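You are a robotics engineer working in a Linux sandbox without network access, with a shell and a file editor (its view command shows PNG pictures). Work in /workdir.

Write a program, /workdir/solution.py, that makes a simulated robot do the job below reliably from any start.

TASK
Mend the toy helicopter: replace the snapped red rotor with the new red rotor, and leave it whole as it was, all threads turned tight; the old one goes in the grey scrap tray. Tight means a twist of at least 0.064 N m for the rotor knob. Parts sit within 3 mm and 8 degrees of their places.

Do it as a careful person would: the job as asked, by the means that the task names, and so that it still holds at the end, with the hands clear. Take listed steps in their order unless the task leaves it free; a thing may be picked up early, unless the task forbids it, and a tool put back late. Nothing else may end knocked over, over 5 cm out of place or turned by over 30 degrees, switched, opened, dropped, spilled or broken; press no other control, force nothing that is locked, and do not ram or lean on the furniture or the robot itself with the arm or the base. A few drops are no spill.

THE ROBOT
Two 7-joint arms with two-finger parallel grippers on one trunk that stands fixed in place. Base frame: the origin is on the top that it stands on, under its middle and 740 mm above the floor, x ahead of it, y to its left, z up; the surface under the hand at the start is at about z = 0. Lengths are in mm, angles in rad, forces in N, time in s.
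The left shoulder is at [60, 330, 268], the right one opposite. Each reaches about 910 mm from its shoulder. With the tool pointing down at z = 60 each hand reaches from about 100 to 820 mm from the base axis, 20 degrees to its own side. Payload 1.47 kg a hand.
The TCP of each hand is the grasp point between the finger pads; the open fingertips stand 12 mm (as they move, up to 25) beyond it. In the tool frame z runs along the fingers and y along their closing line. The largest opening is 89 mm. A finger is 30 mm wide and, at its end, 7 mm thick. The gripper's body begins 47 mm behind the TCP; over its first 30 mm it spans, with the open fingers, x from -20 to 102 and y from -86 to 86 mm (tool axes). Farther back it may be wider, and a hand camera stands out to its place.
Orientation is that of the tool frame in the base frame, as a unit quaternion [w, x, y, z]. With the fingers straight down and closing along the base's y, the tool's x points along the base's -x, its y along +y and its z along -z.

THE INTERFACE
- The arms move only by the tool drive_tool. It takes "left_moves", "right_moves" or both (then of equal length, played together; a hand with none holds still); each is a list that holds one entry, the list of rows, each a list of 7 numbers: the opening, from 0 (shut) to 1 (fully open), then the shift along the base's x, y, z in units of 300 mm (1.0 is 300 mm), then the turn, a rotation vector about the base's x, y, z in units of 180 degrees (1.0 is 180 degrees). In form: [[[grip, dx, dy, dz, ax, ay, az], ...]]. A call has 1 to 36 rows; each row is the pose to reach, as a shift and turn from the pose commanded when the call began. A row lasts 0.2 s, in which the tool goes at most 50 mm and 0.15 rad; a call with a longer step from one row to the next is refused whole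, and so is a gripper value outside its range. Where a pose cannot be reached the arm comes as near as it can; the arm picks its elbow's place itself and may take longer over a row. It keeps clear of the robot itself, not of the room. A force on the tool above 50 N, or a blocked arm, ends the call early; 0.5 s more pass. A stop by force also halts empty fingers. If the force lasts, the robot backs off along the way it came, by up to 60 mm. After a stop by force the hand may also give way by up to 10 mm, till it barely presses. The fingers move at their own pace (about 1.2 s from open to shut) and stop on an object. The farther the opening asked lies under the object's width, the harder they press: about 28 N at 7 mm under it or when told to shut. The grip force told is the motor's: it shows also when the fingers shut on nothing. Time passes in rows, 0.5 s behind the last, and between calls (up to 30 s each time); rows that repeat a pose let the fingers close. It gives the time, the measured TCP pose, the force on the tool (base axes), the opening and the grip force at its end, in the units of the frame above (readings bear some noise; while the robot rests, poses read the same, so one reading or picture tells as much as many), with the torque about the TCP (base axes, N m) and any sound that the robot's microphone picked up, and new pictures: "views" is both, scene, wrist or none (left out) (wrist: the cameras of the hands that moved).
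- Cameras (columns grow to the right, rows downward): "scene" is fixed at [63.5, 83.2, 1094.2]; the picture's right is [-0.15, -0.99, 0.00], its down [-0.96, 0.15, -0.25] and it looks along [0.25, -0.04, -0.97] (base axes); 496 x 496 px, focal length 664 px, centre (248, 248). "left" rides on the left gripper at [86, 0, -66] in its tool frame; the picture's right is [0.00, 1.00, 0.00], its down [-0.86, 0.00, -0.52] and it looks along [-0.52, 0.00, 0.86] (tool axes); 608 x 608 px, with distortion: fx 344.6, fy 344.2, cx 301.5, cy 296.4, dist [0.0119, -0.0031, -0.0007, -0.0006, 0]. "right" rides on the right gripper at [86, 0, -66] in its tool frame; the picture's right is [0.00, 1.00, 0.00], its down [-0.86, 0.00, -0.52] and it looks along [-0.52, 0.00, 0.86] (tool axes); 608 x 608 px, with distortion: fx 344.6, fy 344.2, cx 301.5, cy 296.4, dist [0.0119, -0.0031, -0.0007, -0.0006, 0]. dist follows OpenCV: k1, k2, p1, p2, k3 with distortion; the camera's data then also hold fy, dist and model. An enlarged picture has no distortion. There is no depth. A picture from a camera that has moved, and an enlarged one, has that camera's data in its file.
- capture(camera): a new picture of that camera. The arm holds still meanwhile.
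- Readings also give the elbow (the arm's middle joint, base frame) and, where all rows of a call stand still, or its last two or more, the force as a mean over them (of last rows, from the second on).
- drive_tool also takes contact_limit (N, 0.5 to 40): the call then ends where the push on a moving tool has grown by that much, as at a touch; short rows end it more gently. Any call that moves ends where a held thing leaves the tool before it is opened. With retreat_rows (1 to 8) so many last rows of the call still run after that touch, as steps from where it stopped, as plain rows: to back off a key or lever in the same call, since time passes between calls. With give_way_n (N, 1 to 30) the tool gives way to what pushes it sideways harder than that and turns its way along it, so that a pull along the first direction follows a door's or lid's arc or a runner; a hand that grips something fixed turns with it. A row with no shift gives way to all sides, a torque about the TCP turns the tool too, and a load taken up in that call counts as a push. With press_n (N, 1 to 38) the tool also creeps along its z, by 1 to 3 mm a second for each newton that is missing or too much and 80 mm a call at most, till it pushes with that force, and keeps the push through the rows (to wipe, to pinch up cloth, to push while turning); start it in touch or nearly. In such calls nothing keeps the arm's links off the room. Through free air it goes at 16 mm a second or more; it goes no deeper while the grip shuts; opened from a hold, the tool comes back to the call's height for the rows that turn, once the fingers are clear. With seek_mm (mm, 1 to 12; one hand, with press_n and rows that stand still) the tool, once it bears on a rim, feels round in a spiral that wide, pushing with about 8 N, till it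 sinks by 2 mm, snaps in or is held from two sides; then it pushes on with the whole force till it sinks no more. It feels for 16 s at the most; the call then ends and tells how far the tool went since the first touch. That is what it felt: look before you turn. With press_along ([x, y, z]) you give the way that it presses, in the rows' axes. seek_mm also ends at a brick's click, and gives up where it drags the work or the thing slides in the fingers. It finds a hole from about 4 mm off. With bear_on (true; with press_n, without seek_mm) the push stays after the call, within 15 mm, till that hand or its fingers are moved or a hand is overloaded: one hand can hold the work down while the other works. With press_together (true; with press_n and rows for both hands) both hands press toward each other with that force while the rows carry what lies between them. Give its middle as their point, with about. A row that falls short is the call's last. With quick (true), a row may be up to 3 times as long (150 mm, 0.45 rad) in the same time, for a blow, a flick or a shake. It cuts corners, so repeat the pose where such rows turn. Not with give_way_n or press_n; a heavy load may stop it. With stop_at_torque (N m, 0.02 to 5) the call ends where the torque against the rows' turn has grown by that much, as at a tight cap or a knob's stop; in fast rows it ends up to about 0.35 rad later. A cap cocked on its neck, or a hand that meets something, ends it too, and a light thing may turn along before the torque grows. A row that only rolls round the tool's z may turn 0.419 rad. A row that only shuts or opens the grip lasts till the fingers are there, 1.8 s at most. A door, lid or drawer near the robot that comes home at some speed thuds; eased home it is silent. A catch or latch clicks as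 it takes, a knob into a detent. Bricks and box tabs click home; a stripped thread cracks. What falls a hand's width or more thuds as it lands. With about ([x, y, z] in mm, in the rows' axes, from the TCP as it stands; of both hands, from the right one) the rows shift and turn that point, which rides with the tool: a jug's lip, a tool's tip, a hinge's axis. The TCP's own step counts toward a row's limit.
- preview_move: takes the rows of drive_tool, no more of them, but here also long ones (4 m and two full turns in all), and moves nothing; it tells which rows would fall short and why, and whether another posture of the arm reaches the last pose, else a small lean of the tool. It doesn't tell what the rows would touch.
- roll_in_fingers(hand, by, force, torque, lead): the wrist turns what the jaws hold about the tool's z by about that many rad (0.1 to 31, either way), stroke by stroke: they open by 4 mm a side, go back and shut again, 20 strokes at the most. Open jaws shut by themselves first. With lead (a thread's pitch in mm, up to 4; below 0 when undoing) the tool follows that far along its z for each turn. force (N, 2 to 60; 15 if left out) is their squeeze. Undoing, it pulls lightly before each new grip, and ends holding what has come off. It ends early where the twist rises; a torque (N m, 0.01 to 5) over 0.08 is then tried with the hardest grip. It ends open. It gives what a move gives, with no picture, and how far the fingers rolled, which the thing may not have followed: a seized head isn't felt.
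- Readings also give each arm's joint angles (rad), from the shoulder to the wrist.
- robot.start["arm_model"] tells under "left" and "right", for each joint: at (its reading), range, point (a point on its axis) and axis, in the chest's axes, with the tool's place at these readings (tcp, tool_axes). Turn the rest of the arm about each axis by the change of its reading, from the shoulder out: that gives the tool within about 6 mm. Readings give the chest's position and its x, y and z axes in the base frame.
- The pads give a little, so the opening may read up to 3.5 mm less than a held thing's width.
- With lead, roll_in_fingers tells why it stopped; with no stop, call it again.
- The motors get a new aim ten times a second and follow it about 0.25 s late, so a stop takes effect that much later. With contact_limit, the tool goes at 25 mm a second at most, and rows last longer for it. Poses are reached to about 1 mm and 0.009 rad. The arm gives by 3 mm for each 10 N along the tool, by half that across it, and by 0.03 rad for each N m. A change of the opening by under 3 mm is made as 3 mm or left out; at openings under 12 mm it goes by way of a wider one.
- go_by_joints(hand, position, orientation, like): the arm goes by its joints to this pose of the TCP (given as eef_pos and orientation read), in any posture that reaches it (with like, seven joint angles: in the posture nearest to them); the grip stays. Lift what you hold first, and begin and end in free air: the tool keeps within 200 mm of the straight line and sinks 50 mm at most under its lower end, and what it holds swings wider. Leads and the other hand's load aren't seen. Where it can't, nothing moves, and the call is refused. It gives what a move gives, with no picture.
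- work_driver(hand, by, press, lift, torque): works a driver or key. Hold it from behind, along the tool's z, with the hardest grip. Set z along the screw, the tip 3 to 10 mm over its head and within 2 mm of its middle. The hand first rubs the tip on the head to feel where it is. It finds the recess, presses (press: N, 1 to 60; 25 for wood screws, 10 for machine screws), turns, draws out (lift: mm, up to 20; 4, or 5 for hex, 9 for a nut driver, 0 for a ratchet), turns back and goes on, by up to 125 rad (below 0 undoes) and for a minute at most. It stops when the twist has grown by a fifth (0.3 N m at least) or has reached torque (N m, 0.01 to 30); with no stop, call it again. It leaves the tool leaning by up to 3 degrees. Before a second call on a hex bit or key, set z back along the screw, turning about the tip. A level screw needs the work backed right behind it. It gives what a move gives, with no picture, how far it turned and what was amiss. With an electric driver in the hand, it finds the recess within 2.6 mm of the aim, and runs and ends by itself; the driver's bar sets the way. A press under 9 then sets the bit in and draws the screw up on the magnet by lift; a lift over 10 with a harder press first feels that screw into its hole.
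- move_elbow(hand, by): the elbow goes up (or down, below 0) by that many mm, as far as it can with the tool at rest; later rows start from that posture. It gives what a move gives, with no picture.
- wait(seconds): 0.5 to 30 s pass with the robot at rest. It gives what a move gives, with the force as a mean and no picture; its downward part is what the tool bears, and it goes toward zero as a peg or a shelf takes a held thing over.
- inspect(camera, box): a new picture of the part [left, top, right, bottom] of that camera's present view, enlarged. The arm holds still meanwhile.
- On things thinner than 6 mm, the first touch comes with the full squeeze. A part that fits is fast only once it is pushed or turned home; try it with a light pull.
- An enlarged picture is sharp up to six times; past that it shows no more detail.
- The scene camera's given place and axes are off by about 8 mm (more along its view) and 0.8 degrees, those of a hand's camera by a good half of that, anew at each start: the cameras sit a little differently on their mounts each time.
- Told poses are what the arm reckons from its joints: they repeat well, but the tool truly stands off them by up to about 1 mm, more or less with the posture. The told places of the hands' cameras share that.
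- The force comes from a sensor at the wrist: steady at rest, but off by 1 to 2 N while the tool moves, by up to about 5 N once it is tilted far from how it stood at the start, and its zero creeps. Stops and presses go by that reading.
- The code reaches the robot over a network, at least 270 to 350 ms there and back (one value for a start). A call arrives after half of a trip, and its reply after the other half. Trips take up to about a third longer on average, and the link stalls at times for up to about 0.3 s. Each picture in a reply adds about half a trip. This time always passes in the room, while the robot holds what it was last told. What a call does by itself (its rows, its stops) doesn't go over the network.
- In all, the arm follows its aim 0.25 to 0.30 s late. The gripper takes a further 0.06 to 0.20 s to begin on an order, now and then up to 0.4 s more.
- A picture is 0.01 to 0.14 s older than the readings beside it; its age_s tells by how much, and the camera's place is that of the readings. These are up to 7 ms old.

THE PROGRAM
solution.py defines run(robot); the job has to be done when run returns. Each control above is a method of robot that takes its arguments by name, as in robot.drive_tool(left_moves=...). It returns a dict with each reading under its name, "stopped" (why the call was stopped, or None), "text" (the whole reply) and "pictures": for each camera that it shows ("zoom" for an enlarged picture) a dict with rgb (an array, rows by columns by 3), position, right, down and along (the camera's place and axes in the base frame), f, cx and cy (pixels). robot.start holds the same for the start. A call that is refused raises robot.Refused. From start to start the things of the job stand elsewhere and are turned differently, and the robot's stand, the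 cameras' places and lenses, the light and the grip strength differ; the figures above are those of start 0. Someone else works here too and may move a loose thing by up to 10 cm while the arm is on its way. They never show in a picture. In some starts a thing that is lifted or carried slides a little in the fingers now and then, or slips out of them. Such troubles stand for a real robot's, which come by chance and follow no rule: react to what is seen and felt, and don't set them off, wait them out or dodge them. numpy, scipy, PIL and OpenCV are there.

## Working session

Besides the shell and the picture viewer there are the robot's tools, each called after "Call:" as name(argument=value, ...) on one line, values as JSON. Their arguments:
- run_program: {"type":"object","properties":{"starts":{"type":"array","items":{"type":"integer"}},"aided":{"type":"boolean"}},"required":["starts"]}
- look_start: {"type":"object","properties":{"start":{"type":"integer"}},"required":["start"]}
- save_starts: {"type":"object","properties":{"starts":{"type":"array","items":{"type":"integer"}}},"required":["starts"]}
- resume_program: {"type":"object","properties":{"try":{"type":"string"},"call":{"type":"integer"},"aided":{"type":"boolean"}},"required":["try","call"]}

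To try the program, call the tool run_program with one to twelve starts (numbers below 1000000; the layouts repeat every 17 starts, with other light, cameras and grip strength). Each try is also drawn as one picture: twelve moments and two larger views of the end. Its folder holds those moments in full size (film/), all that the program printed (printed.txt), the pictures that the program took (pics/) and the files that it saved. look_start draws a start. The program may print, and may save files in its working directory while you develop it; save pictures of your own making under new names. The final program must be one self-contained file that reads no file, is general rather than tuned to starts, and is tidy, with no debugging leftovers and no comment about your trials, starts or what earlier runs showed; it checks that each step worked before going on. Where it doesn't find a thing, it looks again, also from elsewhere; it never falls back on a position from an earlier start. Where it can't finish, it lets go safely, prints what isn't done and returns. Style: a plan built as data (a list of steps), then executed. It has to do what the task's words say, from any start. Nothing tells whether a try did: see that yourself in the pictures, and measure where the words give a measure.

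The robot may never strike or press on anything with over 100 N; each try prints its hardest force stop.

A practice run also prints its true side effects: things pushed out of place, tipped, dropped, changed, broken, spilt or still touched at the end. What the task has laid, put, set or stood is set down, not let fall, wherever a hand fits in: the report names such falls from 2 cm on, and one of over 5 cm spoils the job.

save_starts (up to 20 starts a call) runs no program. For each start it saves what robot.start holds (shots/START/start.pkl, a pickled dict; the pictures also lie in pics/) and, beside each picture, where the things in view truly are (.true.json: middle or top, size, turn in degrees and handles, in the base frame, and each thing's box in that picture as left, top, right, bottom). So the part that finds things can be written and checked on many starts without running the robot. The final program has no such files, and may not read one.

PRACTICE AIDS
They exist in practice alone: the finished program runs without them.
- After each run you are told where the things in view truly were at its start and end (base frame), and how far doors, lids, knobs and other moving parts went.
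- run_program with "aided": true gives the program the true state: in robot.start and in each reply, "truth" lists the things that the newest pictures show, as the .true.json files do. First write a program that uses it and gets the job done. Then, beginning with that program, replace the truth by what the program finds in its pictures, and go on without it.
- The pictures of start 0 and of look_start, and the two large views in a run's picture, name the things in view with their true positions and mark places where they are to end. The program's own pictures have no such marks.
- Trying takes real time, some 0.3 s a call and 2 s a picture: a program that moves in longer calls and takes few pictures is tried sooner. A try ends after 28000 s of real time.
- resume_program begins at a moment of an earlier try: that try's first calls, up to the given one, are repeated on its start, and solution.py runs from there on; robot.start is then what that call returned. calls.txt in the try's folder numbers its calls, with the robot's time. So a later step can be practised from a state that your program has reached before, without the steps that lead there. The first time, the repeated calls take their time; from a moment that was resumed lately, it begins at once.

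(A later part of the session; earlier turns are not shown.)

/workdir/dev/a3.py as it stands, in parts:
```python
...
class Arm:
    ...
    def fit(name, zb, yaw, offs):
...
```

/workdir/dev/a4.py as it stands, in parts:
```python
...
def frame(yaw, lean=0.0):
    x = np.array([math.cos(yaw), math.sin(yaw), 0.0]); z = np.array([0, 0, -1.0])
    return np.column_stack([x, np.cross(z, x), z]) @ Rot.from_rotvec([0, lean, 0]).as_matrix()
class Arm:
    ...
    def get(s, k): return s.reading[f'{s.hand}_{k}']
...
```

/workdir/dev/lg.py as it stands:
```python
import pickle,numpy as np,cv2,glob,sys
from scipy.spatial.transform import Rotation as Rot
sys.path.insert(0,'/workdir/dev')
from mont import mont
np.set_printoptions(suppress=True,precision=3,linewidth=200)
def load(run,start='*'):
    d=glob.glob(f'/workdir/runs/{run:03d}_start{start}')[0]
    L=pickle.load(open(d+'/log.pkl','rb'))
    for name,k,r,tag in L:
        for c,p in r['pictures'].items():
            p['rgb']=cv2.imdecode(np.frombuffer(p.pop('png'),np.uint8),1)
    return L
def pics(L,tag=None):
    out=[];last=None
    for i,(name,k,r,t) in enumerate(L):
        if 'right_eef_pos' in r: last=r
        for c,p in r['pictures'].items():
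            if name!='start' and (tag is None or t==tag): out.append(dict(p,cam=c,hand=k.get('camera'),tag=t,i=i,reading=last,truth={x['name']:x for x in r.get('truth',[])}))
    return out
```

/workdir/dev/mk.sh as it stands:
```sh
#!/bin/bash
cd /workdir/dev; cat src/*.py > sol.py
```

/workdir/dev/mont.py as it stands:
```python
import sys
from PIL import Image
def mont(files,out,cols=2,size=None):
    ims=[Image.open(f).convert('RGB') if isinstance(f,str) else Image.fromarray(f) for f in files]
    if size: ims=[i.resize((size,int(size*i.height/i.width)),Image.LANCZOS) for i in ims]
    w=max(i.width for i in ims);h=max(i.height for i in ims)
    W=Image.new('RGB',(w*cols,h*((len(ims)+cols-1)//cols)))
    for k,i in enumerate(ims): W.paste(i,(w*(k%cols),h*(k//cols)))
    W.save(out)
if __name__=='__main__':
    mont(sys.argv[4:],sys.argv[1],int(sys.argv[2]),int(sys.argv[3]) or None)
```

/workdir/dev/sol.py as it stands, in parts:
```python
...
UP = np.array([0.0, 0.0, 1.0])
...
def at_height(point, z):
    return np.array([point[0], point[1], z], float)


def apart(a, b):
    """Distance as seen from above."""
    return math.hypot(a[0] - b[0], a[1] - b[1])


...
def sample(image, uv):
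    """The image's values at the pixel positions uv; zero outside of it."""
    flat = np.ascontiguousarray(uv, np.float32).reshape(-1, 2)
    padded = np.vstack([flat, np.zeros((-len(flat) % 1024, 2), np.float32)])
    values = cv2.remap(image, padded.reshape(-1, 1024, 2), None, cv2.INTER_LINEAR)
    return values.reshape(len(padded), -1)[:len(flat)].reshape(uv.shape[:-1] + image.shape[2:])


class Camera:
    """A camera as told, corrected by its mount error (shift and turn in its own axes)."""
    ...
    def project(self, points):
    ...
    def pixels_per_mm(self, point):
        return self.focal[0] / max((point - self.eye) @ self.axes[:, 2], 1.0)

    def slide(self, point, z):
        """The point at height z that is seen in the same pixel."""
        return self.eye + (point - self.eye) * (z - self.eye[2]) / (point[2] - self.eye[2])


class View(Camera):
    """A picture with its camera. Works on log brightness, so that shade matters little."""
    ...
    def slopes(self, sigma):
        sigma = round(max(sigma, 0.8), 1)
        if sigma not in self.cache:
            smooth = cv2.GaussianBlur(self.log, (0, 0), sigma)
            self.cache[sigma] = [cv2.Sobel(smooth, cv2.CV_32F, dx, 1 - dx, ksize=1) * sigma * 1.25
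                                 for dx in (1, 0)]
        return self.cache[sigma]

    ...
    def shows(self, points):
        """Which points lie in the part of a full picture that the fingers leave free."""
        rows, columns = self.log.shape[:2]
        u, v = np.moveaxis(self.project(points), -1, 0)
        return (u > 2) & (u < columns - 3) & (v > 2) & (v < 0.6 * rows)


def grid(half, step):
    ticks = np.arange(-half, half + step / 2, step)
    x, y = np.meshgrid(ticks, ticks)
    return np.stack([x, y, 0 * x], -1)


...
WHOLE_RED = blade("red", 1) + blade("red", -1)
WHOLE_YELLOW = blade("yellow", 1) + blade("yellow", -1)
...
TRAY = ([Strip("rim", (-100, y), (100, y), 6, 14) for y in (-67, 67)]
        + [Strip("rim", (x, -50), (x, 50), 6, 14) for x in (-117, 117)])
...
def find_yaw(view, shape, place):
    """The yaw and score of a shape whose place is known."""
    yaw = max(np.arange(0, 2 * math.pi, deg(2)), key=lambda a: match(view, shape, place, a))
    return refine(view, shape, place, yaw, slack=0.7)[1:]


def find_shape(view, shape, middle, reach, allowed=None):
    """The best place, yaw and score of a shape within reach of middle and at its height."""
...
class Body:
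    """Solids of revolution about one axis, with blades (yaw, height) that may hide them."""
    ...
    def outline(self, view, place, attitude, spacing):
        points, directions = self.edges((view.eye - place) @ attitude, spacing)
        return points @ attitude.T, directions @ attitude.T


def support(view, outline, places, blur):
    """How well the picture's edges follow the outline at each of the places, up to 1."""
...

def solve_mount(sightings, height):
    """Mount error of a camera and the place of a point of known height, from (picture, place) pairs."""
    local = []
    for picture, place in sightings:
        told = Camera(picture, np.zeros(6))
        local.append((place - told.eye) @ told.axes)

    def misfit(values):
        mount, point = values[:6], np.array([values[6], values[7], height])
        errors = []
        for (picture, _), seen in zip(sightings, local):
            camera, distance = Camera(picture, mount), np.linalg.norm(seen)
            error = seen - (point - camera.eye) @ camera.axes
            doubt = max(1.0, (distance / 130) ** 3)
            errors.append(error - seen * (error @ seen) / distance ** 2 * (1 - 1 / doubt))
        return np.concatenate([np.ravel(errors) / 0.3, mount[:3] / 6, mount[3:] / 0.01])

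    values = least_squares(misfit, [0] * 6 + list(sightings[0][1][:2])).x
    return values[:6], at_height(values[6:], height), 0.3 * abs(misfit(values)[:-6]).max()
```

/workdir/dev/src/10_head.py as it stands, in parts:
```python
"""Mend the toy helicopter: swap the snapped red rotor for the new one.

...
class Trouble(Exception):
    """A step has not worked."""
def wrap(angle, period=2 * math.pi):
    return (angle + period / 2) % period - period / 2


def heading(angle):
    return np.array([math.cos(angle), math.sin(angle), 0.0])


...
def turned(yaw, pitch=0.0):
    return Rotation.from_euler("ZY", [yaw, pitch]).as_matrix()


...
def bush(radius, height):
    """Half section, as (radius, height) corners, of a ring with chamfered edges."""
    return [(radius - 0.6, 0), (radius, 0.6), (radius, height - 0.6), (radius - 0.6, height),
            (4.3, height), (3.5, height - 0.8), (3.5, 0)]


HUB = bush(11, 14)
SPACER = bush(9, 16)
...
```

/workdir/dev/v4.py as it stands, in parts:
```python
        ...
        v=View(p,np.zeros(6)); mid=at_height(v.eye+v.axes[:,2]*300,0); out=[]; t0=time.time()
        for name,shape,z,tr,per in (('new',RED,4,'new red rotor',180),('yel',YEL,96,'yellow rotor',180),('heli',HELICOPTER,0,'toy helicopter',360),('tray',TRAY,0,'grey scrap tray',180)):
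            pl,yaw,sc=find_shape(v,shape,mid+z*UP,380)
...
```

```bash
cd /workdir/dev; grep -h '!!!' /workdir/runs/014_start7/printed.txt | cut -c1-700; cat > v8.py <<'E'
from lg import *
from sol import *
from multiprocessing import Pool
def one(s):
    out=[]
    L=load(14,s); P=pics(L,'survey'); T={}
    for n,k,r,t in L:
        for x in r.get('truth',[]): T.setdefault(x['name'],x)
    g=np.array(T['grey scrap tray']['centre']); N=np.array(T['new red rotor']['centre']); K=np.array(T['rotor knob']['centre'])
    for p in P:
        v=View(p,np.zeros(6)); mid=at_height(p['reading'][p['hand']+'_eef_pos'],0)-[50,0,0]
        far=lambda a,q,d:np.linalg.norm(a[...,:2]-q[:2],axis=-1)>d
        pl,y,sc=find_shape(v,TRAY,mid,380,lambda a:far(a,N,120))
        pf,yf,sf=find_shape(v,TRAY,mid,380,lambda a:far(a,N,120)&far(a,g,40))
        pn,yn,sn=find_shape(v,WHOLE_RED,mid+4*UP,380)
        pn2,yn2,sn2=find_shape(v,WHOLE_RED,mid+4*UP,380,lambda a:far(a,N,40))
        py,yy,sy=find_shape(v,WHOLE_YELLOW,mid+96*UP,380)
        out.append(f"{s} {p['hand']:5} {mid[1]:5.0f} tray {sc:.2f} err {apart(pl,g):4.0f} false {sf:.2f} at {pf[:2].round()} | new {sn:.2f} err {apart(pn,N):4.0f} false {sn2:.2f} | yellow {sy:.2f} err {apart(py,K):4.0f}")
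    return '\n'.join(out)
cv2.setNumThreads(1)
with Pool(4) as p: print('\n'.join(p.map(one,range(9))))
E
nproc; time python v8.py
```

```text
!!! off [ -18.4 -255.4   21. ] 0.316, 1.449, 2.621] | right_elbow: [-14.0, -198.2, 524.0] | left joints allow a turn about the tool's z of: [3.316, -5.585] | the left forearm leant on something, up to 17 N | chest position: [-0.0, -0.1, 268.1] | chest axes: [[1.0, 0.0, 0.0], [0.0, 1.0, 0.0001], [0.0, -0.0001, 1.0]] | stops so far: 1 | stopped in row 12 (left hand): the arm was blocked; the commanded pose is now the measured one [0.536, -0.529, 0.007, 2.122, 0.005, 1.548, -1.18]
!!! off [ -18.1 -255.9   22.6] t_grip_width: 88.8 | right_gripper_force: 0.0 | right_joint angles: [0.019, -0.628, 0.105, 2.244, 0.058, 1.518, 0.105] | right_elbow: [-70.3, -326.8, 536.0] | left joints allow a turn about the tool's z of: [2.269, -3.665] | the left forearm leant on something, up to 5 N | chest position: [-0.0, -0.1, 268.1] | chest axes: [[1.0, -0.0001, 0.0], [0.0001, 1.0, 0.0], [0.0, 0.0, 1.0]] | stops so far: 1 [0.672, 0.051, 0.319, 1.571, -0.017, 1.522, -0.731]
!!! off [ -13.2 -324.8   20.4] out the tool's z of: [3.316, -5.585] | the left forearm leant on something, up to 50 N | chest position: [-0.0, -0.1, 268.1] | chest axes: [[1.0, 0.0001, 0.0], [-0.0001, 1.0, 0.0003], [0.0, -0.0003, 1.0]] | hardest press of base, trunk or arm so far: 38 N | stops so far: 2 | stopped in row 7 (left hand): the arm was blocked (forearm on something outside); the commanded pose is now the measured one [0.529, -0.555, 0.047, 2.142, 0.026, 1.553, -1.157]
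2
0 left    420 tray 0.70 err    8 false 0.22 at [414. 279.] | new 0.00 err  282 false 0.00 | yellow 0.10 err  135
0 right  -280 tray 0.13 err  349 false 0.13 at [461. -96.] | new 0.93 err    4 false 0.50 | yellow 0.70 err    3
0 left    180 tray 0.69 err   11 false 0.23 at [415. 276.] | new 0.33 err  249 false 0.33 | yellow 0.30 err    3
0 right   -42 tray 0.34 err   10 false 0.20 at [346. 180.] | new 0.92 err    6 false 0.45 | yellow 0.69 err    4
1 left    419 tray 0.65 err    3 false 0.22 at [289. 451.] | new 0.29 err  256 false 0.29 | yellow 0.30 err    7
1 right  -280 tray 0.16 err  625 false 0.16 at [ -16. -138.] | new 0.94 err    8 false 0.33 | yellow 0.24 err   19
1 left    180 tray 0.59 err    5 false 0.22 at [289. 452.] | new 0.45 err    1 false 0.43 | yellow 0.69 err    5
1 right   -40 tray 0.19 err  433 false 0.19 at [-36. 113.] | new 0.94 err    8 false 0.41 | yellow 0.85 err    8
2 left    420 tray 0.67 err    5 false 0.25 at [431. 318.] | new 0.27 err  289 false 0.27 | yellow 0.32 err    5
2 right  -280 tray 0.12 err  562 false 0.12 at [ 471. -196.] | new 0.94 err    3 false 0.30 | yellow 0.33 err    8
2 left    181 tray 0.62 err    3 false 0.23 at [422. 415.] | new 0.35 err  296 false 0.35 | yellow 0.91 err    2
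2 right   -41 tray 0.18 err   76 false 0.18 at [427. 304.] | new 0.93 err    3 false 0.44 | yellow 0.74 err    4
3 left    420 tray 0.77 err   13 false 0.25 at [259. 413.] | new 0.25 err  325 false 0.25 | yellow 0.25 err   22
3 right  -280 tray 0.13 err  596 false 0.13 at [ 449. -195.] | new 0.91 err    4 false 0.30 | yellow 0.27 err    2
3 left    179 tray 0.65 err    8 false 0.23 at [291. 456.] | new 0.43 err  274 false 0.43 | yellow 0.75 err   13
3 right   -40 tray 0.14 err  284 false 0.14 at [100. 152.] | new 0.92 err    4 false 0.41 | yellow 0.82 err    5
4 left    420 tray 0.70 err    7 false 0.22 at [390. 390.] | new 0.29 err  247 false 0.29 | yellow 0.35 err   11
4 right  -280 tray 0.14 err  547 false 0.14 at [481. -83.] | new 0.78 err    2 false 0.33 | yellow 0.02 err  753
4 left    181 tray 0.33 err   10 false 0.20 at [342. 407.] | new 0.38 err  283 false 0.38 | yellow 0.88 err    8
4 right   -41 tray 0.18 err  244 false 0.18 at [199. 250.] | new 0.74 err    8 false 0.60 | yellow 0.56 err    3
5 left    420 tray 0.75 err    1 false 0.24 at [371. 330.] | new 0.12 err  349 false 0.12 | yellow 0.29 err    5
5 right  -280 tray 0.14 err  585 false 0.14 at [ -34. -103.] | new 0.93 err    4 false 0.29 | yellow 0.18 err   12
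5 left    181 tray 0.62 err    1 false 0.23 at [357. 427.] | new 0.53 err  370 false 0.53 | yellow 0.66 err    7
5 right   -39 tray 0.21 err   80 false 0.21 at [380. 323.] | new 0.94 err    2 false 0.38 | yellow 0.93 err    4
6 left    420 tray 0.58 err    6 false 0.22 at [217. 373.] | new 0.33 err  196 false 0.33 | yellow 0.29 err   10
6 right  -279 tray 0.16 err  617 false 0.16 at [ 371. -203.] | new 0.94 err    6 false 0.30 | yellow 0.13 err  263
6 left    180 tray 0.59 err    6 false 0.24 at [267. 364.] | new 0.50 err    3 false 0.38 | yellow 0.81 err    2
6 right   -40 tray 0.17 err  260 false 0.17 at [372. 167.] | new 0.72 err    5 false 0.45 | yellow 0.66 err    5
7 left    165 tray 0.54 err    8 false 0.23 at [246. 207.] | new 0.01 err  538 false 0.01 | yellow 0.10 err  366
7 right  -280 tray 0.16 err  497 false 0.16 at [  74. -335.] | new 0.86 err    4 false 0.64 | yellow 0.43 err    3
7 left    -76 tray 0.44 err    4 false 0.23 at [ 73. 129.] | new 0.24 err  225 false 0.24 | yellow 0.26 err   13
7 right   -41 tray 0.47 err    5 false 0.22 at [146. 193.] | new 0.39 err  190 false 0.39 | yellow 0.60 err    5
8 left    420 tray 0.75 err    6 false 0.24 at [237. 341.] | new 0.06 err  328 false 0.06 | yellow 0.10 err  132
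8 right  -280 tray 0.15 err  836 false 0.15 at [ -37. -457.] | new 0.77 err    3 false 0.44 | yellow 0.78 err    9
8 left    181 tray 0.69 err    5 false 0.23 at [331. 365.] | new 0.34 err  245 false 0.34 | yellow 0.67 err   11
8 right   -41 tray 0.28 err   12 false 0.21 at [364. 260.] | new 0.91 err    3 false 0.42 | yellow 0.67 err    4
real	5m24.348s
user	9m41.182s
sys	0m0.687s
```

```bash
cd /workdir/dev; python - <<'E'
import re
s=open('src/10_head.py').read()
i=s.index('HUB = bush')
s=s[:i]+'''def mast(tip):
    """Half section of the mast, up to its tip at that height."""
    return [(0, 0), (3, 0), (3, tip - 12.9), (3, tip - 1.6), (2, tip), (0, tip)]


HUB = bush(11, 14)
SPACER = bush(9, 16)
KNOB = [(0, 0.4), (14.1, 0.4), (14.1, 12.5), (12.7, 15), (0, 15)]
BOSS = [(0, 0), (12.4, 0), (10.1, 8), (0, 8)]
MAST_TIP = 121.2
THREAD_START = 117.4    # the knob's height when it is about to come off
THREAD_PITCH = 1.0
BLADE_HEIGHT = 7
TRAY_FLOOR = 4
TRAY_INSIDE = np.array([115, 65])


'''
open('src/10_head.py','w').write(s)

s=open('src/40_outline.py').read()
i=s.index('def solve_mount')
s=s[:i]+'''def find_round(view, body, middle, reach, allowed):
    """The likeliest places of a body within reach of middle and at its height, best first."""
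    found = []
    for tile in (middle + grid(40 * math.ceil(reach / 40), 40)).reshape(-1, 3):
        places = tile + grid(20, 2).reshape(-1, 3)
        places = places[view.shows(places) & allowed(places)]
        if len(places):
            scores = support(view, body.outline(view, tile, np.eye(3), 2.5), places, 1.0)
            found.append((scores.max(), places[scores.argmax()]))
    return [place for _, place in sorted(found, key=lambda entry: -entry[0])]


def solve_mount(sightings, height):
    """A camera's mount error, and the place of a point of known height, from (view, place) pairs."""
    def misfit(values):
        mount, point = values[:6], np.array([values[6], values[7], height])
        errors = []
        for view, place in sightings:
            camera, seen = Camera(view.data, mount), (place - view.eye) @ view.axes
            distance = np.linalg.norm(seen)
            error = seen - (point - camera.eye) @ camera.axes
            depth_doubt = max(1.0, (distance / 130) ** 3)
            errors.append(error - seen * (error @ seen) / distance ** 2 * (1 - 1 / depth_doubt))
        return np.concatenate([np.ravel(errors) / 0.3, mount[:3] / 6, mount[3:] / 0.01])

    values = least_squares(misfit, [0] * 6 + list(sightings[0][1][:2])).x
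    return values[:6], at_height(values[6:], height), 0.3 * abs(misfit(values)[:-6]).max()


'''
open('src/40_outline.py','w').write(s)
E
cat > src/50_room.py <<'E'
# ---------------------------------------------------------------- free room on the table

class Room:
    """How far each point of the table lies from anything that an overview shows on it."""

    STEP = 4

    def __init__(self, view):
        self.area = at_height(view.eye, 0) + grid(500, self.STEP)
        edges = np.sqrt(sum((slope ** 2).mean(-1) for slope in view.slopes(1.5))) > 0.035
        _, labels, sizes, _ = cv2.connectedComponentsWithStats(edges.astype(np.uint8))
        large = sizes[:, 2:4].max(1) > 20
        clutter = sample((edges & large[labels]).astype(np.float32), view.project(self.area)) > 0.1
        free = ~clutter & view.shows(self.area)
        _, labels, sizes, _ = cv2.connectedComponentsWithStats((self.depth(free) > 10).astype(np.uint8))
        table = labels == 1 + sizes[1:, cv2.CC_STAT_AREA].argmax()
        self.distance = self.depth(table) - self.depth(~table) + 10

    def depth(self, mask):
        return cv2.distanceTransform(mask.astype(np.uint8), cv2.DIST_L2, 5) * self.STEP

    def around(self, points):
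        return sample(self.distance, (points[..., :2] - self.area[0, 0, :2]) / self.STEP)


E
./mk.sh; cat > v9.py <<'E'
from lg import *
from sol import *
ims=[]
for s in range(9):
    p=pics(load(14,s),'survey')[3]; v=View(p,np.zeros(6)); R=Room(v)
    im=sample(p['rgb'],v.project(R.area)).copy()
    im[(R.distance>0)&(R.distance<6)]=(255,0,255); im[abs(R.distance-40)<2]=(0,255,255);im[abs(R.distance+30)<2]=(255,255,0)
    ims.append(cv2.resize(im.transpose(1,0,2)[::-1,::-1][90:],None,fx=2,fy=2))
mont(ims,'/tmp/a.png',3)
E
python v9.py
```

```text
(no output)
```

View /tmp/a.png

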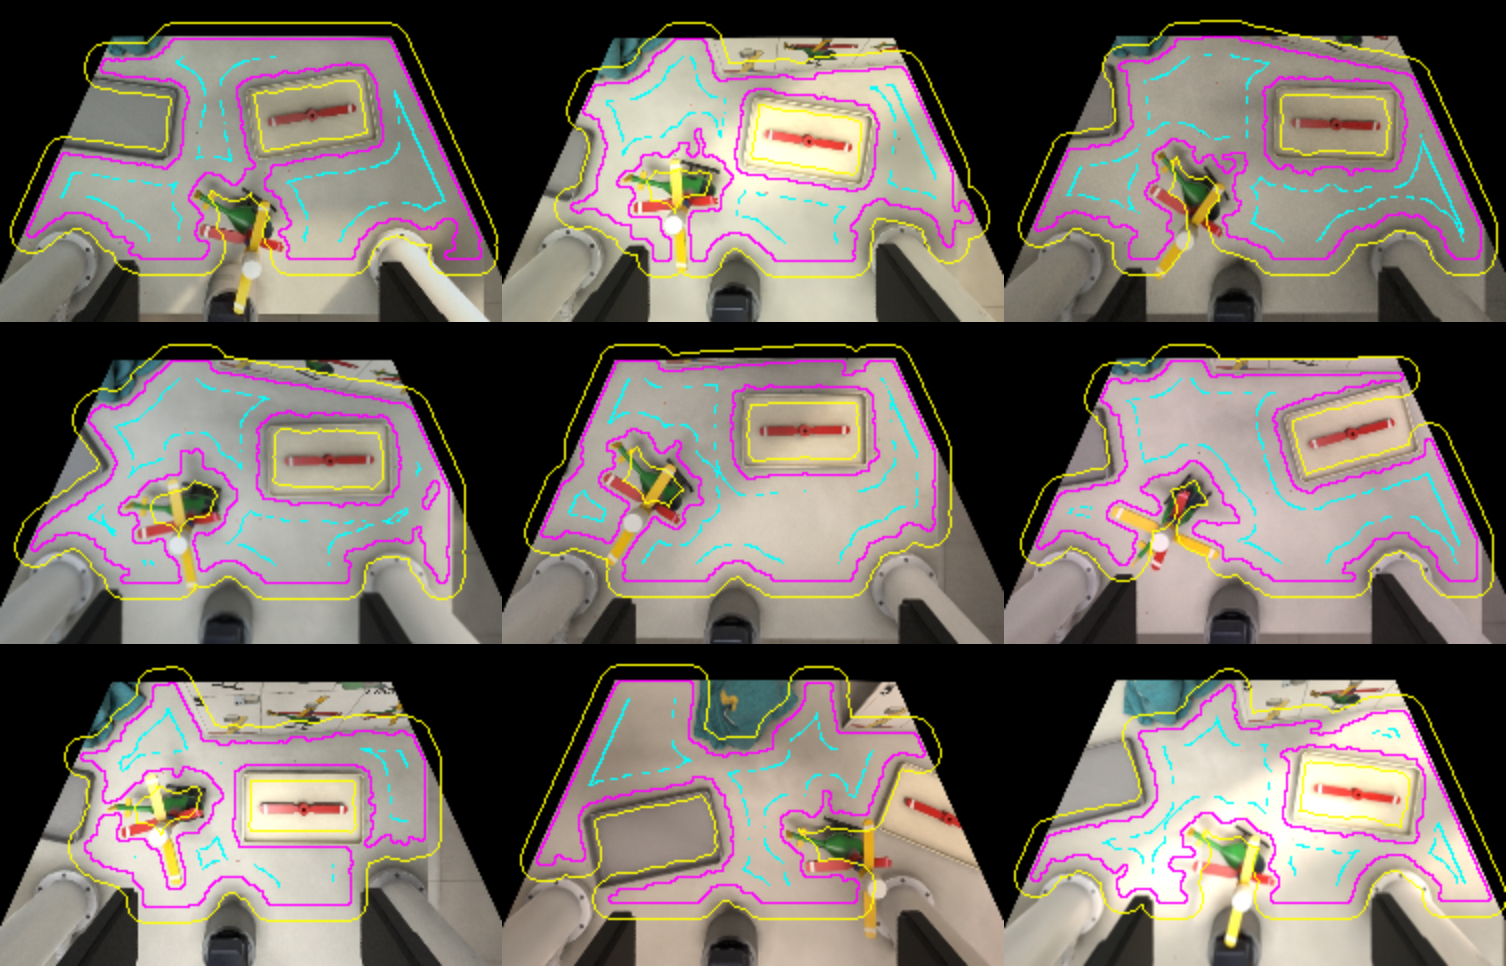

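```bash
cd /workdir/dev; cat > src/60_arm.py <<'E'
# ---------------------------------------------------------------- an arm

OPEN = 88.8
AJAR = 44               # the opening with which a part is approached
FINGER = 25.2           # the fingertips lie so far below the TCP
GRIP = FINGER + 2       # and the underside of a held part so far
CARRY = 175             # a TCP height at which a held part clears the helicopter
MOST_ROLL = deg(150)    # of the hand against the way that the arm points


class Arm:
    """An arm that points down, with its camera. It keeps track of the pose it was last told."""

    def __init__(self, robot, hand):
        self.robot, self.hand, self.reading = robot, hand, robot.start
        self.shoulder = np.array(robot.start["arm_model"][hand]["point"][0], float)
        self.mount, self.calibrated = np.zeros(6), False
        self.opening, self.load = OPEN, None
        wrist = self.read("joint angles")[6]
        self.yaw = self.bearing(self.read("eef_pos")) + (wrist if hand == "left" else -wrist)
        self.adopt_reading()

    def read(self, name):
        return np.array(self.reading[f"{self.hand}_{name}"], float)

    def push(self):
        return self.read("ft_force")[2]

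    def twist(self):
        return self.read("ft_torque")[2]

    def measured_attitude(self):
        w, x, y, z = self.read("orientation")
        return Rotation.from_quat([x, y, z, w]).as_matrix() * [1, -1, -1]

    def adopt_reading(self):
        self.place, self.attitude, self.pitch = self.read("eef_pos"), self.measured_attitude(), 0.0
        self.yaw += wrap(math.atan2(self.attitude[1, 0], self.attitude[0, 0]) - self.yaw)

    def bearing(self, point):
        return math.atan2(point[1] - self.shoulder[1], point[0] - self.shoulder[0])

    def roll(self, point, yaw):
        return wrap(yaw - self.bearing(point))

    def grips(self, part):
        return -3 < self.read("grip_width") - part.width < 2

    def play(self, poses, **stops):
        """Go through (place, yaw, pitch) poses; tells whether the last was run to."""
        rows = [[self.opening / OPEN, *(place - self.place) / 300,
                 *Rotation.from_matrix(turned(yaw, pitch) @ self.attitude.T).as_rotvec() / math.pi]
                for place, yaw, pitch in poses]
        self.reading = self.robot.drive_tool(**{f"{self.hand}_moves": [np.array(rows).tolist()]}, **stops)
        stopped = self.reading["stopped"]
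        if stopped:
            self.yaw = self.bearing(self.read("eef_pos"))
            self.adopt_reading()
        else:
            self.place, self.yaw, self.pitch = poses[-1]
            self.attitude = turned(self.yaw, self.pitch)
        if self.load and not self.grips(self.load):
            raise Trouble(f"the {self.load.name} has slipped out of the fingers")
        if stopped and "torque grew" not in stopped:
            raise Trouble(stopped)
        return not stopped

    def move(self, place=None, yaw=None, pitch=None, opening=None, pace=45, settle=False, **stops):
        """Go along an arc round the shoulder; what isn't given stays as it is."""
        place = self.place if place is None else np.array(place, float)
        yaw = self.yaw if yaw is None else self.bearing(place) + np.clip(self.roll(place, yaw), -MOST_ROLL, MOST_ROLL)
        pitch = self.pitch if pitch is None else pitch
        self.opening = self.opening if opening is None else opening
        start = np.array([apart(self.place, self.shoulder), self.bearing(self.place), self.place[2], self.yaw, self.pitch])
        change = np.array([apart(place, self.shoulder), self.bearing(place), place[2], yaw, pitch]) - start
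        way = math.hypot(change[0], change[1] * (start[0] + max(change[0], 0)), change[2])
        only_rolls = way == 0 and pitch == 0 and np.allclose(self.attitude, turned(self.yaw))
        count = math.ceil(max(0.1, way / pace, math.hypot(*change[3:]) / (0.38 if only_rolls else 0.13)))
        poses = [(at_height(self.shoulder + radius * heading(bearing), z), *angles)
                 for radius, bearing, z, *angles in (start + change * (i + 1) / count for i in range(count))]
        poses[-1:] = [(place, yaw, pitch)] * (3 if settle else 1)
        return all(self.play(poses[i:i + 36], **stops) for i in range(0, len(poses), 36))

    def shift(self, z, **how):
        return self.move(at_height(self.place, z), **how)

    def travel(self, place, yaw, opening=None):
        """Go up, across and down through free air."""
        height = max(self.place[2], place[2], CARRY)
        if apart(place, self.place) > 15 or abs(wrap(yaw - self.yaw)) > deg(15):
            if self.place[2] < height - 1:
                self.shift(height)
            if place[2] < height - 1:
                self.move(at_height(place, height), yaw, 0.0, opening)
        self.move(place, yaw, 0.0, opening)
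        miss = self.read("eef_pos") - self.place
        if np.linalg.norm(miss) > 5:
            raise Trouble(f"the {self.hand} hand falls short of {np.round(place)}")
        self.place = self.place + 0.25 * miss

    def touch_down(self, start, end):
        """Go down in small steps till something bears the load; gives that height, or None."""
        self.move(settle=True)
        free = self.push()
        for z in np.arange(start, end, -1.5):
            self.shift(z, pace=10, settle=True)
            if self.push() - free > 1.5:
                self.ease()
                return self.place[2]
        return None

    def ease(self):
        """Stop pressing."""
        self.shift(self.read("eef_pos")[2], settle=True)

    def let_go(self):
        self.load = None
        self.move(opening=AJAR)

    def look(self):
        return View(self.robot.capture(camera=self.hand)["pictures"][self.hand], self.mount)

    def look_at(self, point, half_size):
        """An enlarged view of the surroundings of a point."""
        lens = self.robot.start["pictures"][self.hand]
        right, down, along = (self.measured_attitude() @ self.lens_axes).T
        eye = self.read("eef_pos") + self.measured_attitude() @ self.lens_place
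        camera = Camera(dict(lens, position=eye, right=right, down=down, along=along), self.mount)
        size = len(lens["rgb"])
        half = int(np.clip(half_size * camera.pixels_per_mm(point), size / 12, size / 2))
        u, v = np.clip(camera.project(point), half, size - half).astype(int).tolist()
        reply = self.robot.inspect(camera=self.hand, box=[u - half, v - half, u + half, v + half])
        return View(reply["pictures"]["zoom"], self.mount)


E
python - <<'E'
s=open('/workdir/dev/src/60_arm.py').read()
s=s.replace('''        self.adopt_reading()

    def read(''','''        self.adopt_reading()
        lens = Camera(robot.start["pictures"][hand], self.mount)
        self.lens_place, self.lens_axes = (lens.eye - self.place) @ self.attitude, self.attitude.T @ lens.axes

    def read(''')
open('/workdir/dev/src/60_arm.py','w').write(s)
E
cat > src/70_job.py <<'E'
# ---------------------------------------------------------------- the job

@dataclass(eq=False)
class Part:
    name: str
    section: list
    seat: float                 # its height on the mast
    shape: list = None          # its blades, if it is a rotor
    place: np.ndarray = None
    yaw: float = 0.0
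    angle: float = 0.0          # the yaw that it ought to have against the helicopter's nose
    astray: bool = False        # it isn't where it was last seen

    @property
    def height(self):
        return max(z for _, z in self.section)

    @property
    def width(self):
        return 2 * max(r for r, _ in self.section)

    def body(self, on_mast=False, yaw=None):
        tip = MAST_TIP - self.seat
        sections = [self.section, mast(tip)] if on_mast and tip > self.height else [self.section]
        return Body(sections, [(self.yaw if yaw is None else yaw, BLADE_HEIGHT)] if self.shape else [])

    def outline(self):
        """Points that cover it as seen from above, in its own frame."""
        return np.array([[x, 0, 0] for x in (range(-75, 76, 15) if self.shape else [0])], float)


STATIONS = [("right", 350, -40), ("right", 300, 110), ("right", 350, -280), ("left", 350, 420), ("left", 330, 230)]
STATION_HEIGHT = 350
OVERVIEW = 240          # a TCP height from which the whole helicopter shows
HOVER = 160             # a TCP height with the fingertips just above it
SIDE_VIEW = deg(108)    # the side of the helicopter from which no blade hides its tail
STROKE = deg(260)
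FINGERS = np.array([[x, y, 0] for x in (-15, 15) for y in (-40, 0, 40)], float)
PALM = np.array([[x, y, 0] for x in (-30, 15, 60, 102) for y in (-65, -22, 22, 65)], float)


class Job:
    """What is known of the things on the table, and the steps that the plan is made of."""

    def __init__(self, robot):
        self.arms = {hand: Arm(robot, hand) for hand in ("left", "right")}
        self.arm = self.arms["left"]
        self.parts = dict(old=Part("snapped rotor", HUB, 66, SNAPPED_RED), new=Part("new rotor", HUB, 66, WHOLE_RED),
                          spacer=Part("spacer", SPACER, 80), yellow=Part("yellow rotor", HUB, 96, WHOLE_YELLOW),
                          knob=Part("knob", KNOB, 111))
        self.stack = [Part("helicopter", BOSS, 58), *(self.parts[key] for key in ("old", "spacer", "yellow", "knob"))]
        self.mast, self.nose, self.first_nose = None, 0.0, 0.0
        self.tray, self.tray_yaw = None, 0.0
        self.overview = None

    # ------------------------------------------------------------ changing hands

    def use(self, hand):
        if self.arm.hand != hand:
            self.rest()
            self.arm = self.arms[hand]

    def rest(self):
        """Move the working arm out of the other's way, stretched so that its elbow keeps in."""
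        arm = self.arm
        if arm.hand == "right":
            arm.travel([350, -280, STATION_HEIGHT], 0.0)
            return
        y = arm.place[1] if self.mast is None else self.mast[1] + 400
        bearing = math.asin(np.clip(y - arm.shoulder[1], 0, 150) / 420)
        roll = math.copysign(deg(140), arm.yaw - arm.bearing(arm.place))
        arm.travel(at_height(arm.shoulder + 420 * heading(bearing), STATION_HEIGHT), bearing + roll)

    # ------------------------------------------------------------ finding things

    def views(self, near=None, yaw=0.0, hands=None):
        """Views to search in, as (view, middle, reach): from above near, then from each station."""
        if near is not None:
            self.arm.travel(at_height(near, OVERVIEW + 30), yaw)
            yield self.arm.look(), near, 130
        for hand, x, y in STATIONS:
            if hand in (hands or [self.arm.hand]):
                self.use(hand)
                self.arm.travel([x, y, STATION_HEIGHT], 0.0)
                yield self.arm.look(), np.array([x - 50, y, 0.0]), 340

    def clear_of(self, view, z, gap, parts):
        """A test for places at height z that aren't seen within gap of one of the parts."""
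        taken = [view.slide(part.place + BLADE_HEIGHT * UP, z + BLADE_HEIGHT) for part in parts
                 if part.place is not None and part is not self.arm.load]
        return lambda places: np.all([np.linalg.norm(places[..., :2] - other[:2], axis=-1) > gap for other in taken]
                                     + [places[..., 0] > 0], 0)

    def set_mast(self, place):
        self.mast = at_height(place, 0)
        for part in self.stack:
            part.place = at_height(place, part.seat)

    def find_helicopter(self):
        yellow = self.parts["yellow"]
        shape, z, least = (WHOLE_YELLOW, yellow.seat, 0.55) if yellow in self.stack else (HELICOPTER, 0, 0.42)
        for view, middle, reach in self.views(self.mast, self.nose + SIDE_VIEW):
            place, _, score = find_shape(view, shape, at_height(middle, z), reach)
            if score > least:
                self.set_mast(place)
                self.read_yaws(view)
                return
        raise Trouble("the helicopter isn't to be seen")

    def find_tray(self):
        hands = None if self.arm.load else ["right", "left"]
        for view, middle, reach in self.views(self.tray, self.across_tray(), hands):
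            allowed = self.clear_of(view, 0, 120, [self.parts["new"]])
            place, yaw, score = find_shape(view, TRAY, at_height(middle, 0), reach, allowed)
            if score > 0.32:
                self.tray, self.tray_yaw = place, yaw
                return
        raise Trouble("the scrap tray isn't to be seen")

    def across_tray(self):
        return 0.0 if self.tray is None else self.handy(self.tray, self.tray_yaw + math.pi / 2)

    def find(self, part):
        """Search for a part that lies loose."""
        others = [other for other in self.parts.values() if other is not part]
        for view, middle, reach in self.views(part.place, self.arm.yaw):
            allowed = self.clear_of(view, 2, 30 if part.shape else 15, others)
            if part.shape:
                place, yaw, score = find_shape(view, part.shape, at_height(middle, 2), reach, allowed)
                if score > 0.55:
                    part.place, part.yaw, part.astray = place, yaw, False
                    return
            else:
                for guess in find_round(view, part.body(), at_height(middle, 2), reach, allowed)[:4]:
                    place = self.measure(part.body(), guess, reach=6, depth=4)
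                    if place is not None:
                        part.place, part.astray = place, False
                        return
        raise Trouble(f"the {part.name} isn't to be seen")

    def measure(self, body, guess, reach, depth=0.0):
        """The place of a body near guess, from an enlarged picture; None if it isn't there."""
        view = self.arm.look_at(guess + 12 * UP, 24 + reach)
        place, score = fit(view, body, guess, reach, depth)
        return place if score > 0.2 else None

    def measure_mast(self, reach):
        """Locate the mast by the topmost thing on it, which must be at its seat."""
        top = self.stack[-1]
        place = self.measure(top.body(on_mast=True), at_height(self.mast, top.seat), reach)
        if place is not None:
            self.set_mast(place)
        return place is not None

    def read_yaws(self, view):
        self.nose = find_yaw(view, HELICOPTER, self.mast)[0]
        for part in self.stack:
            if part.shape:
                part.yaw = find_yaw(view, part.shape, part.place)[0]

    def look_over(self):
        """Locate the helicopter from above, with its yaw and that of its rotors."""
        for _ in range(4):
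            side = self.nose + SIDE_VIEW
            self.arm.travel(at_height(self.mast, OVERVIEW), side)
            if not self.measure_mast(reach=18):
                self.find_helicopter()
            elif self.arm.load:
                return
            else:
                self.read_yaws(self.arm.look())
                if abs(wrap(self.nose + SIDE_VIEW - side)) < deg(30):
                    return
        raise Trouble("the mast isn't to be seen")

    def calibrate(self):
        """Learn how the camera sits on its mount from four views of the topmost part on the mast."""
        arm, top = self.arm, self.stack[-1]
        if arm.calibrated:
            return
        arm.mount = np.zeros(6)
        self.find_helicopter()
        sightings, guess = [], top.place
        for z, roll, reach in ((OVERVIEW + 30, 0, 20), (HOVER + 5, 120, 16), (HOVER + 5, 0, 10), (HOVER + 5, -120, 6)):
            arm.travel(at_height(guess, z), arm.bearing(guess) + deg(roll), AJAR)
            view = arm.look_at(guess + 12 * UP, 24 + reach)
            place, score = fit(view, top.body(on_mast=True), guess, reach, depth=0.7 * reach)
            if score < 0.2:
                raise Trouble(f"the {top.name} isn't where it was seen before")
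            sightings.append((view, place + top.height * UP))
            arm.mount, point, error = solve_mount(sightings, top.seat + top.height)
            guess = point - top.height * UP
        if error > 1.5:
            raise Trouble(f"the views of the {top.name} disagree by {error:.1f} mm")
        arm.calibrated = True
        self.set_mast(guess)

    # ------------------------------------------------------------ choosing where and how to hold

    def handy(self, place, yaw):
        """Of yaw and its opposite, the one that rolls the hand least."""
        return min(yaw, yaw + math.pi, key=lambda a: abs(self.arm.roll(place, a)))

    def gaps(self, part, places, yaw):
        """The least gap from a part at each of the places, and the hand on it, to the known things."""
        tall = [(self.mast, 90), (self.mast - 100 * heading(self.nose), 25), (np.zeros(3), 55),
                *((arm.shoulder, 75) for arm in self.arms.values())]
        low = [(other.place + point, 14) for other in self.parts.values()
               if other is not part and other not in self.stack for point in other.outline() @ turned(other.yaw).T]
        gaps = []
        for points, things in ((PALM, tall), (np.vstack([FINGERS, part.outline()]), tall + low)):
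            points = places[:, None, :2] + (points @ turned(yaw).T)[:, :2]
            gaps += [np.linalg.norm(points - middle[:2], axis=-1).min(1) - radius for middle, radius in things]
        return np.min(gaps, 0)

    def grip_yaw(self, part):
        arm = self.arm
        if part in self.stack:
            return self.handy(part.place, part.yaw) if part.shape else arm.yaw
        yaws = [yaw for yaw in part.yaw + np.radians(range(0, 360, 180 if part.shape else 30))
                if abs(arm.roll(part.place, yaw)) < MOST_ROLL]
        return max(yaws, key=lambda yaw: min(self.gaps(part, part.place[None], yaw)[0], 20)
                   - abs(wrap(yaw - part.yaw)) * (0 if part.shape else 10) - abs(arm.roll(part.place, yaw)))

    def free_spot(self, part):
        """A place and yaw at which the part can lie on the table with room for the hand."""
        arm, room = self.arm, Room(View(self.overview, self.arm.mount))
        places = (np.array([250, 0, 0]) + grid(300, 10)).reshape(-1, 3)
        stretch = np.linalg.norm(places - arm.shoulder, axis=1)
        places = places[(abs(places[:, 0] - 250) <= 150) & (stretch > 200) & (stretch < 600)]
        rolls = lambda yaw: abs(wrap(yaw - np.arctan2(*(places - arm.shoulder).T[1::-1])))
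        choices = []
        for yaw in np.radians(range(0, 360, 15)):
            low, high = (room.around(places[:, None] + points @ turned(yaw).T).min(1)
                         for points in (np.vstack([FINGERS, part.outline() * 1.15]), PALM))
            gap = np.min([low, high + 50, self.gaps(part, places, yaw)], 0)
            worth = np.minimum(gap, 30) - 0.02 * np.linalg.norm(places - self.mast, axis=1)
            worth[rolls(yaw) > MOST_ROLL - deg(10)] = -np.inf
            choices.append((worth.max(), gap[worth.argmax()], yaw, places[worth.argmax()]))
        _, gap, yaw, place = max(choices, key=lambda choice: choice[0])
        if gap < 0:
            raise Trouble(f"there is no free spot for the {part.name}")
        return place, yaw

    # ------------------------------------------------------------ taking and putting

    def sight(self, part):
        """Hover over a part and locate it closely; tells whether it is there."""
        arm = self.arm
        if part in self.stack:
            self.look_over()
            arm.travel(at_height(part.place, HOVER), self.grip_yaw(part), AJAR)
            return self.measure_mast(reach=6)
        arm.travel(part.place + (part.height + FINGER + 22) * UP, self.grip_yaw(part), AJAR)
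        place = self.measure(part.body(), part.place, reach=14, depth=5)
        if place is None:
            return False
        floor = TRAY_FLOOR if place[2] > TRAY_FLOOR / 2 else 0
        view = arm.look()
        part.place = view.slide(place, floor)
        if part.shape:
            part.yaw = find_yaw(view, part.shape, part.place)[0]
        return True

    def close_on(self, part, yaw):
        arm = self.arm
        arm.move(at_height(part.place, arm.place[2]), yaw)
        arm.shift(part.place[2] + GRIP, contact_limit=8)
        arm.move(opening=0)
        if not arm.grips(part):
            raise Trouble(f"the fingers have missed the {part.name}")

    def take(self, part):
        arm = self.arm
        if arm.load is part:
            return
        for _ in range(3):
            if part.astray:
                self.find(part)
            if self.sight(part):
                break
            part.astray = part not in self.stack
        else:
            raise Trouble(f"the {part.name} can't be located")
        self.close_on(part, arm.yaw + wrap(part.yaw - arm.yaw, math.pi) if part.shape else None)
        self.lift(part)

    def lift(self, part):
        self.arm.load = part
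        if part in self.stack:
            self.stack.remove(part)
        self.arm.shift(CARRY, pace=15)

    def put(self, part, place, yaw):
        arm = self.arm
        arm.travel(at_height(place, CARRY), yaw)
        arm.shift(place[2] + GRIP + 30)
        arm.shift(place[2] + GRIP + 10, contact_limit=8)
        if arm.touch_down(place[2] + GRIP + 4.5, place[2] + GRIP - 10) is None:
            raise Trouble(f"nothing bears the {part.name}")
        arm.let_go()
        part.place, part.yaw = place, arm.yaw
        arm.shift(CARRY)

    def hold_over_mast(self, part, yaw):
        """Bring the held part above the mast's tip; gives its place relative to the TCP."""
        arm = self.arm
        for _ in range(3):
            aside = 25 * heading(yaw + math.pi / 2)
            arm.travel(at_height(self.mast + aside, CARRY - 5), yaw)
            if self.measure_mast(reach=8):
                break
            self.look_over()
        else:
            raise Trouble("the mast isn't to be seen")
        tcp, attitude = arm.read("eef_pos"), arm.measured_attitude()
        view = arm.look_at(tcp - 20 * UP, 30)
        place, score = fit(view, part.body(yaw=0.0), tcp - GRIP * UP, reach=8, depth=8, attitude=attitude)
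        if score < 0.15:
            raise Trouble(f"the {part.name} sits askew in the fingers")
        offset = place - tcp
        arm.move(at_height(self.mast, MAST_TIP + 4) - offset, pace=15)
        return offset

    # ------------------------------------------------------------ turning the knob

    def grip_knob(self, roll):
        """Locate the knob between the open fingers and take hold of it."""
        arm, knob = self.arm, self.parts["knob"]
        for _ in range(3):
            if apart(arm.place, self.mast) < 6 and arm.place[2] < HOVER:
                arm.move(yaw=arm.bearing(arm.place) + roll)
            else:
                arm.travel(at_height(self.mast, HOVER + 5), arm.bearing(self.mast) + roll, AJAR)
            place = self.measure(knob.body(), knob.place, reach=6, depth=3)
            if place is not None:
                break
            self.look_over()
        else:
            raise Trouble("the knob isn't to be seen")
        knob.seat = place[2]
        self.set_mast(place)
        arm.move(at_height(place, arm.place[2]))
        if arm.place[2] > place[2] + GRIP + 5:
            arm.shift(place[2] + GRIP + 2, contact_limit=8)
        arm.shift(place[2] + GRIP + 0.5)
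        arm.move(opening=0, settle=True)
        if not arm.grips(knob):
            raise Trouble("the fingers have missed the knob")

    def turn_knob(self, by, press, **stops):
        """Turn the gripped knob, aiming press mm too low so that the table holds the helicopter."""
        arm = self.arm
        arm.shift(self.parts["knob"].seat + GRIP - press, pace=3)
        return arm.move(yaw=arm.yaw + by, settle=True, **stops)

    def knob_holds(self):
        """Lift the gripped knob a little and feel whether the helicopter comes along."""
        arm = self.arm
        arm.ease()
        z = arm.place[2]
        arm.shift(z + 4, settle=True)
        return arm.push() < self.idle_push - 0.65

    # ------------------------------------------------------------ the steps

    def survey(self):
        self.use("right")
        self.find_helicopter()
        self.overview = next(self.views())[0].data
        self.find(self.parts["new"])
        self.find_tray()
        self.use("left")
        self.use("right")

    def note_rotors(self):
        self.look_over()
        self.first_nose = self.nose
        for key, model in (("yellow", "yellow"), ("new", "old")):
            self.parts[key].angle = self.parts[model].yaw - self.nose

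    def loosen_knob(self):
        arm = self.arm
        self.grip_knob(-STROKE / 2)
        idle = arm.twist()
        self.turn_knob(deg(50), press=10)
        stuck = abs(arm.twist() - idle) > 0.05
        arm.ease()
        if stuck:
            arm.move(yaw=arm.yaw - deg(50))
        arm.let_go()
        if stuck:
            raise Trouble("the helicopter turns along with the knob")

    def unscrew_knob(self):
        arm, knob = self.arm, self.parts["knob"]
        for _ in range(16):
            self.grip_knob(-STROKE / 2)
            self.turn_knob(STROKE, press=5)
            arm.ease()
            if knob.seat + THREAD_PITCH > THREAD_START - 1:
                z = arm.place[2]
                if not self.knob_holds():
                    self.lift(knob)
                    return
                arm.shift(z)
            arm.let_go()
        raise Trouble("the knob doesn't come off")
E
```

```text
(no output)
```

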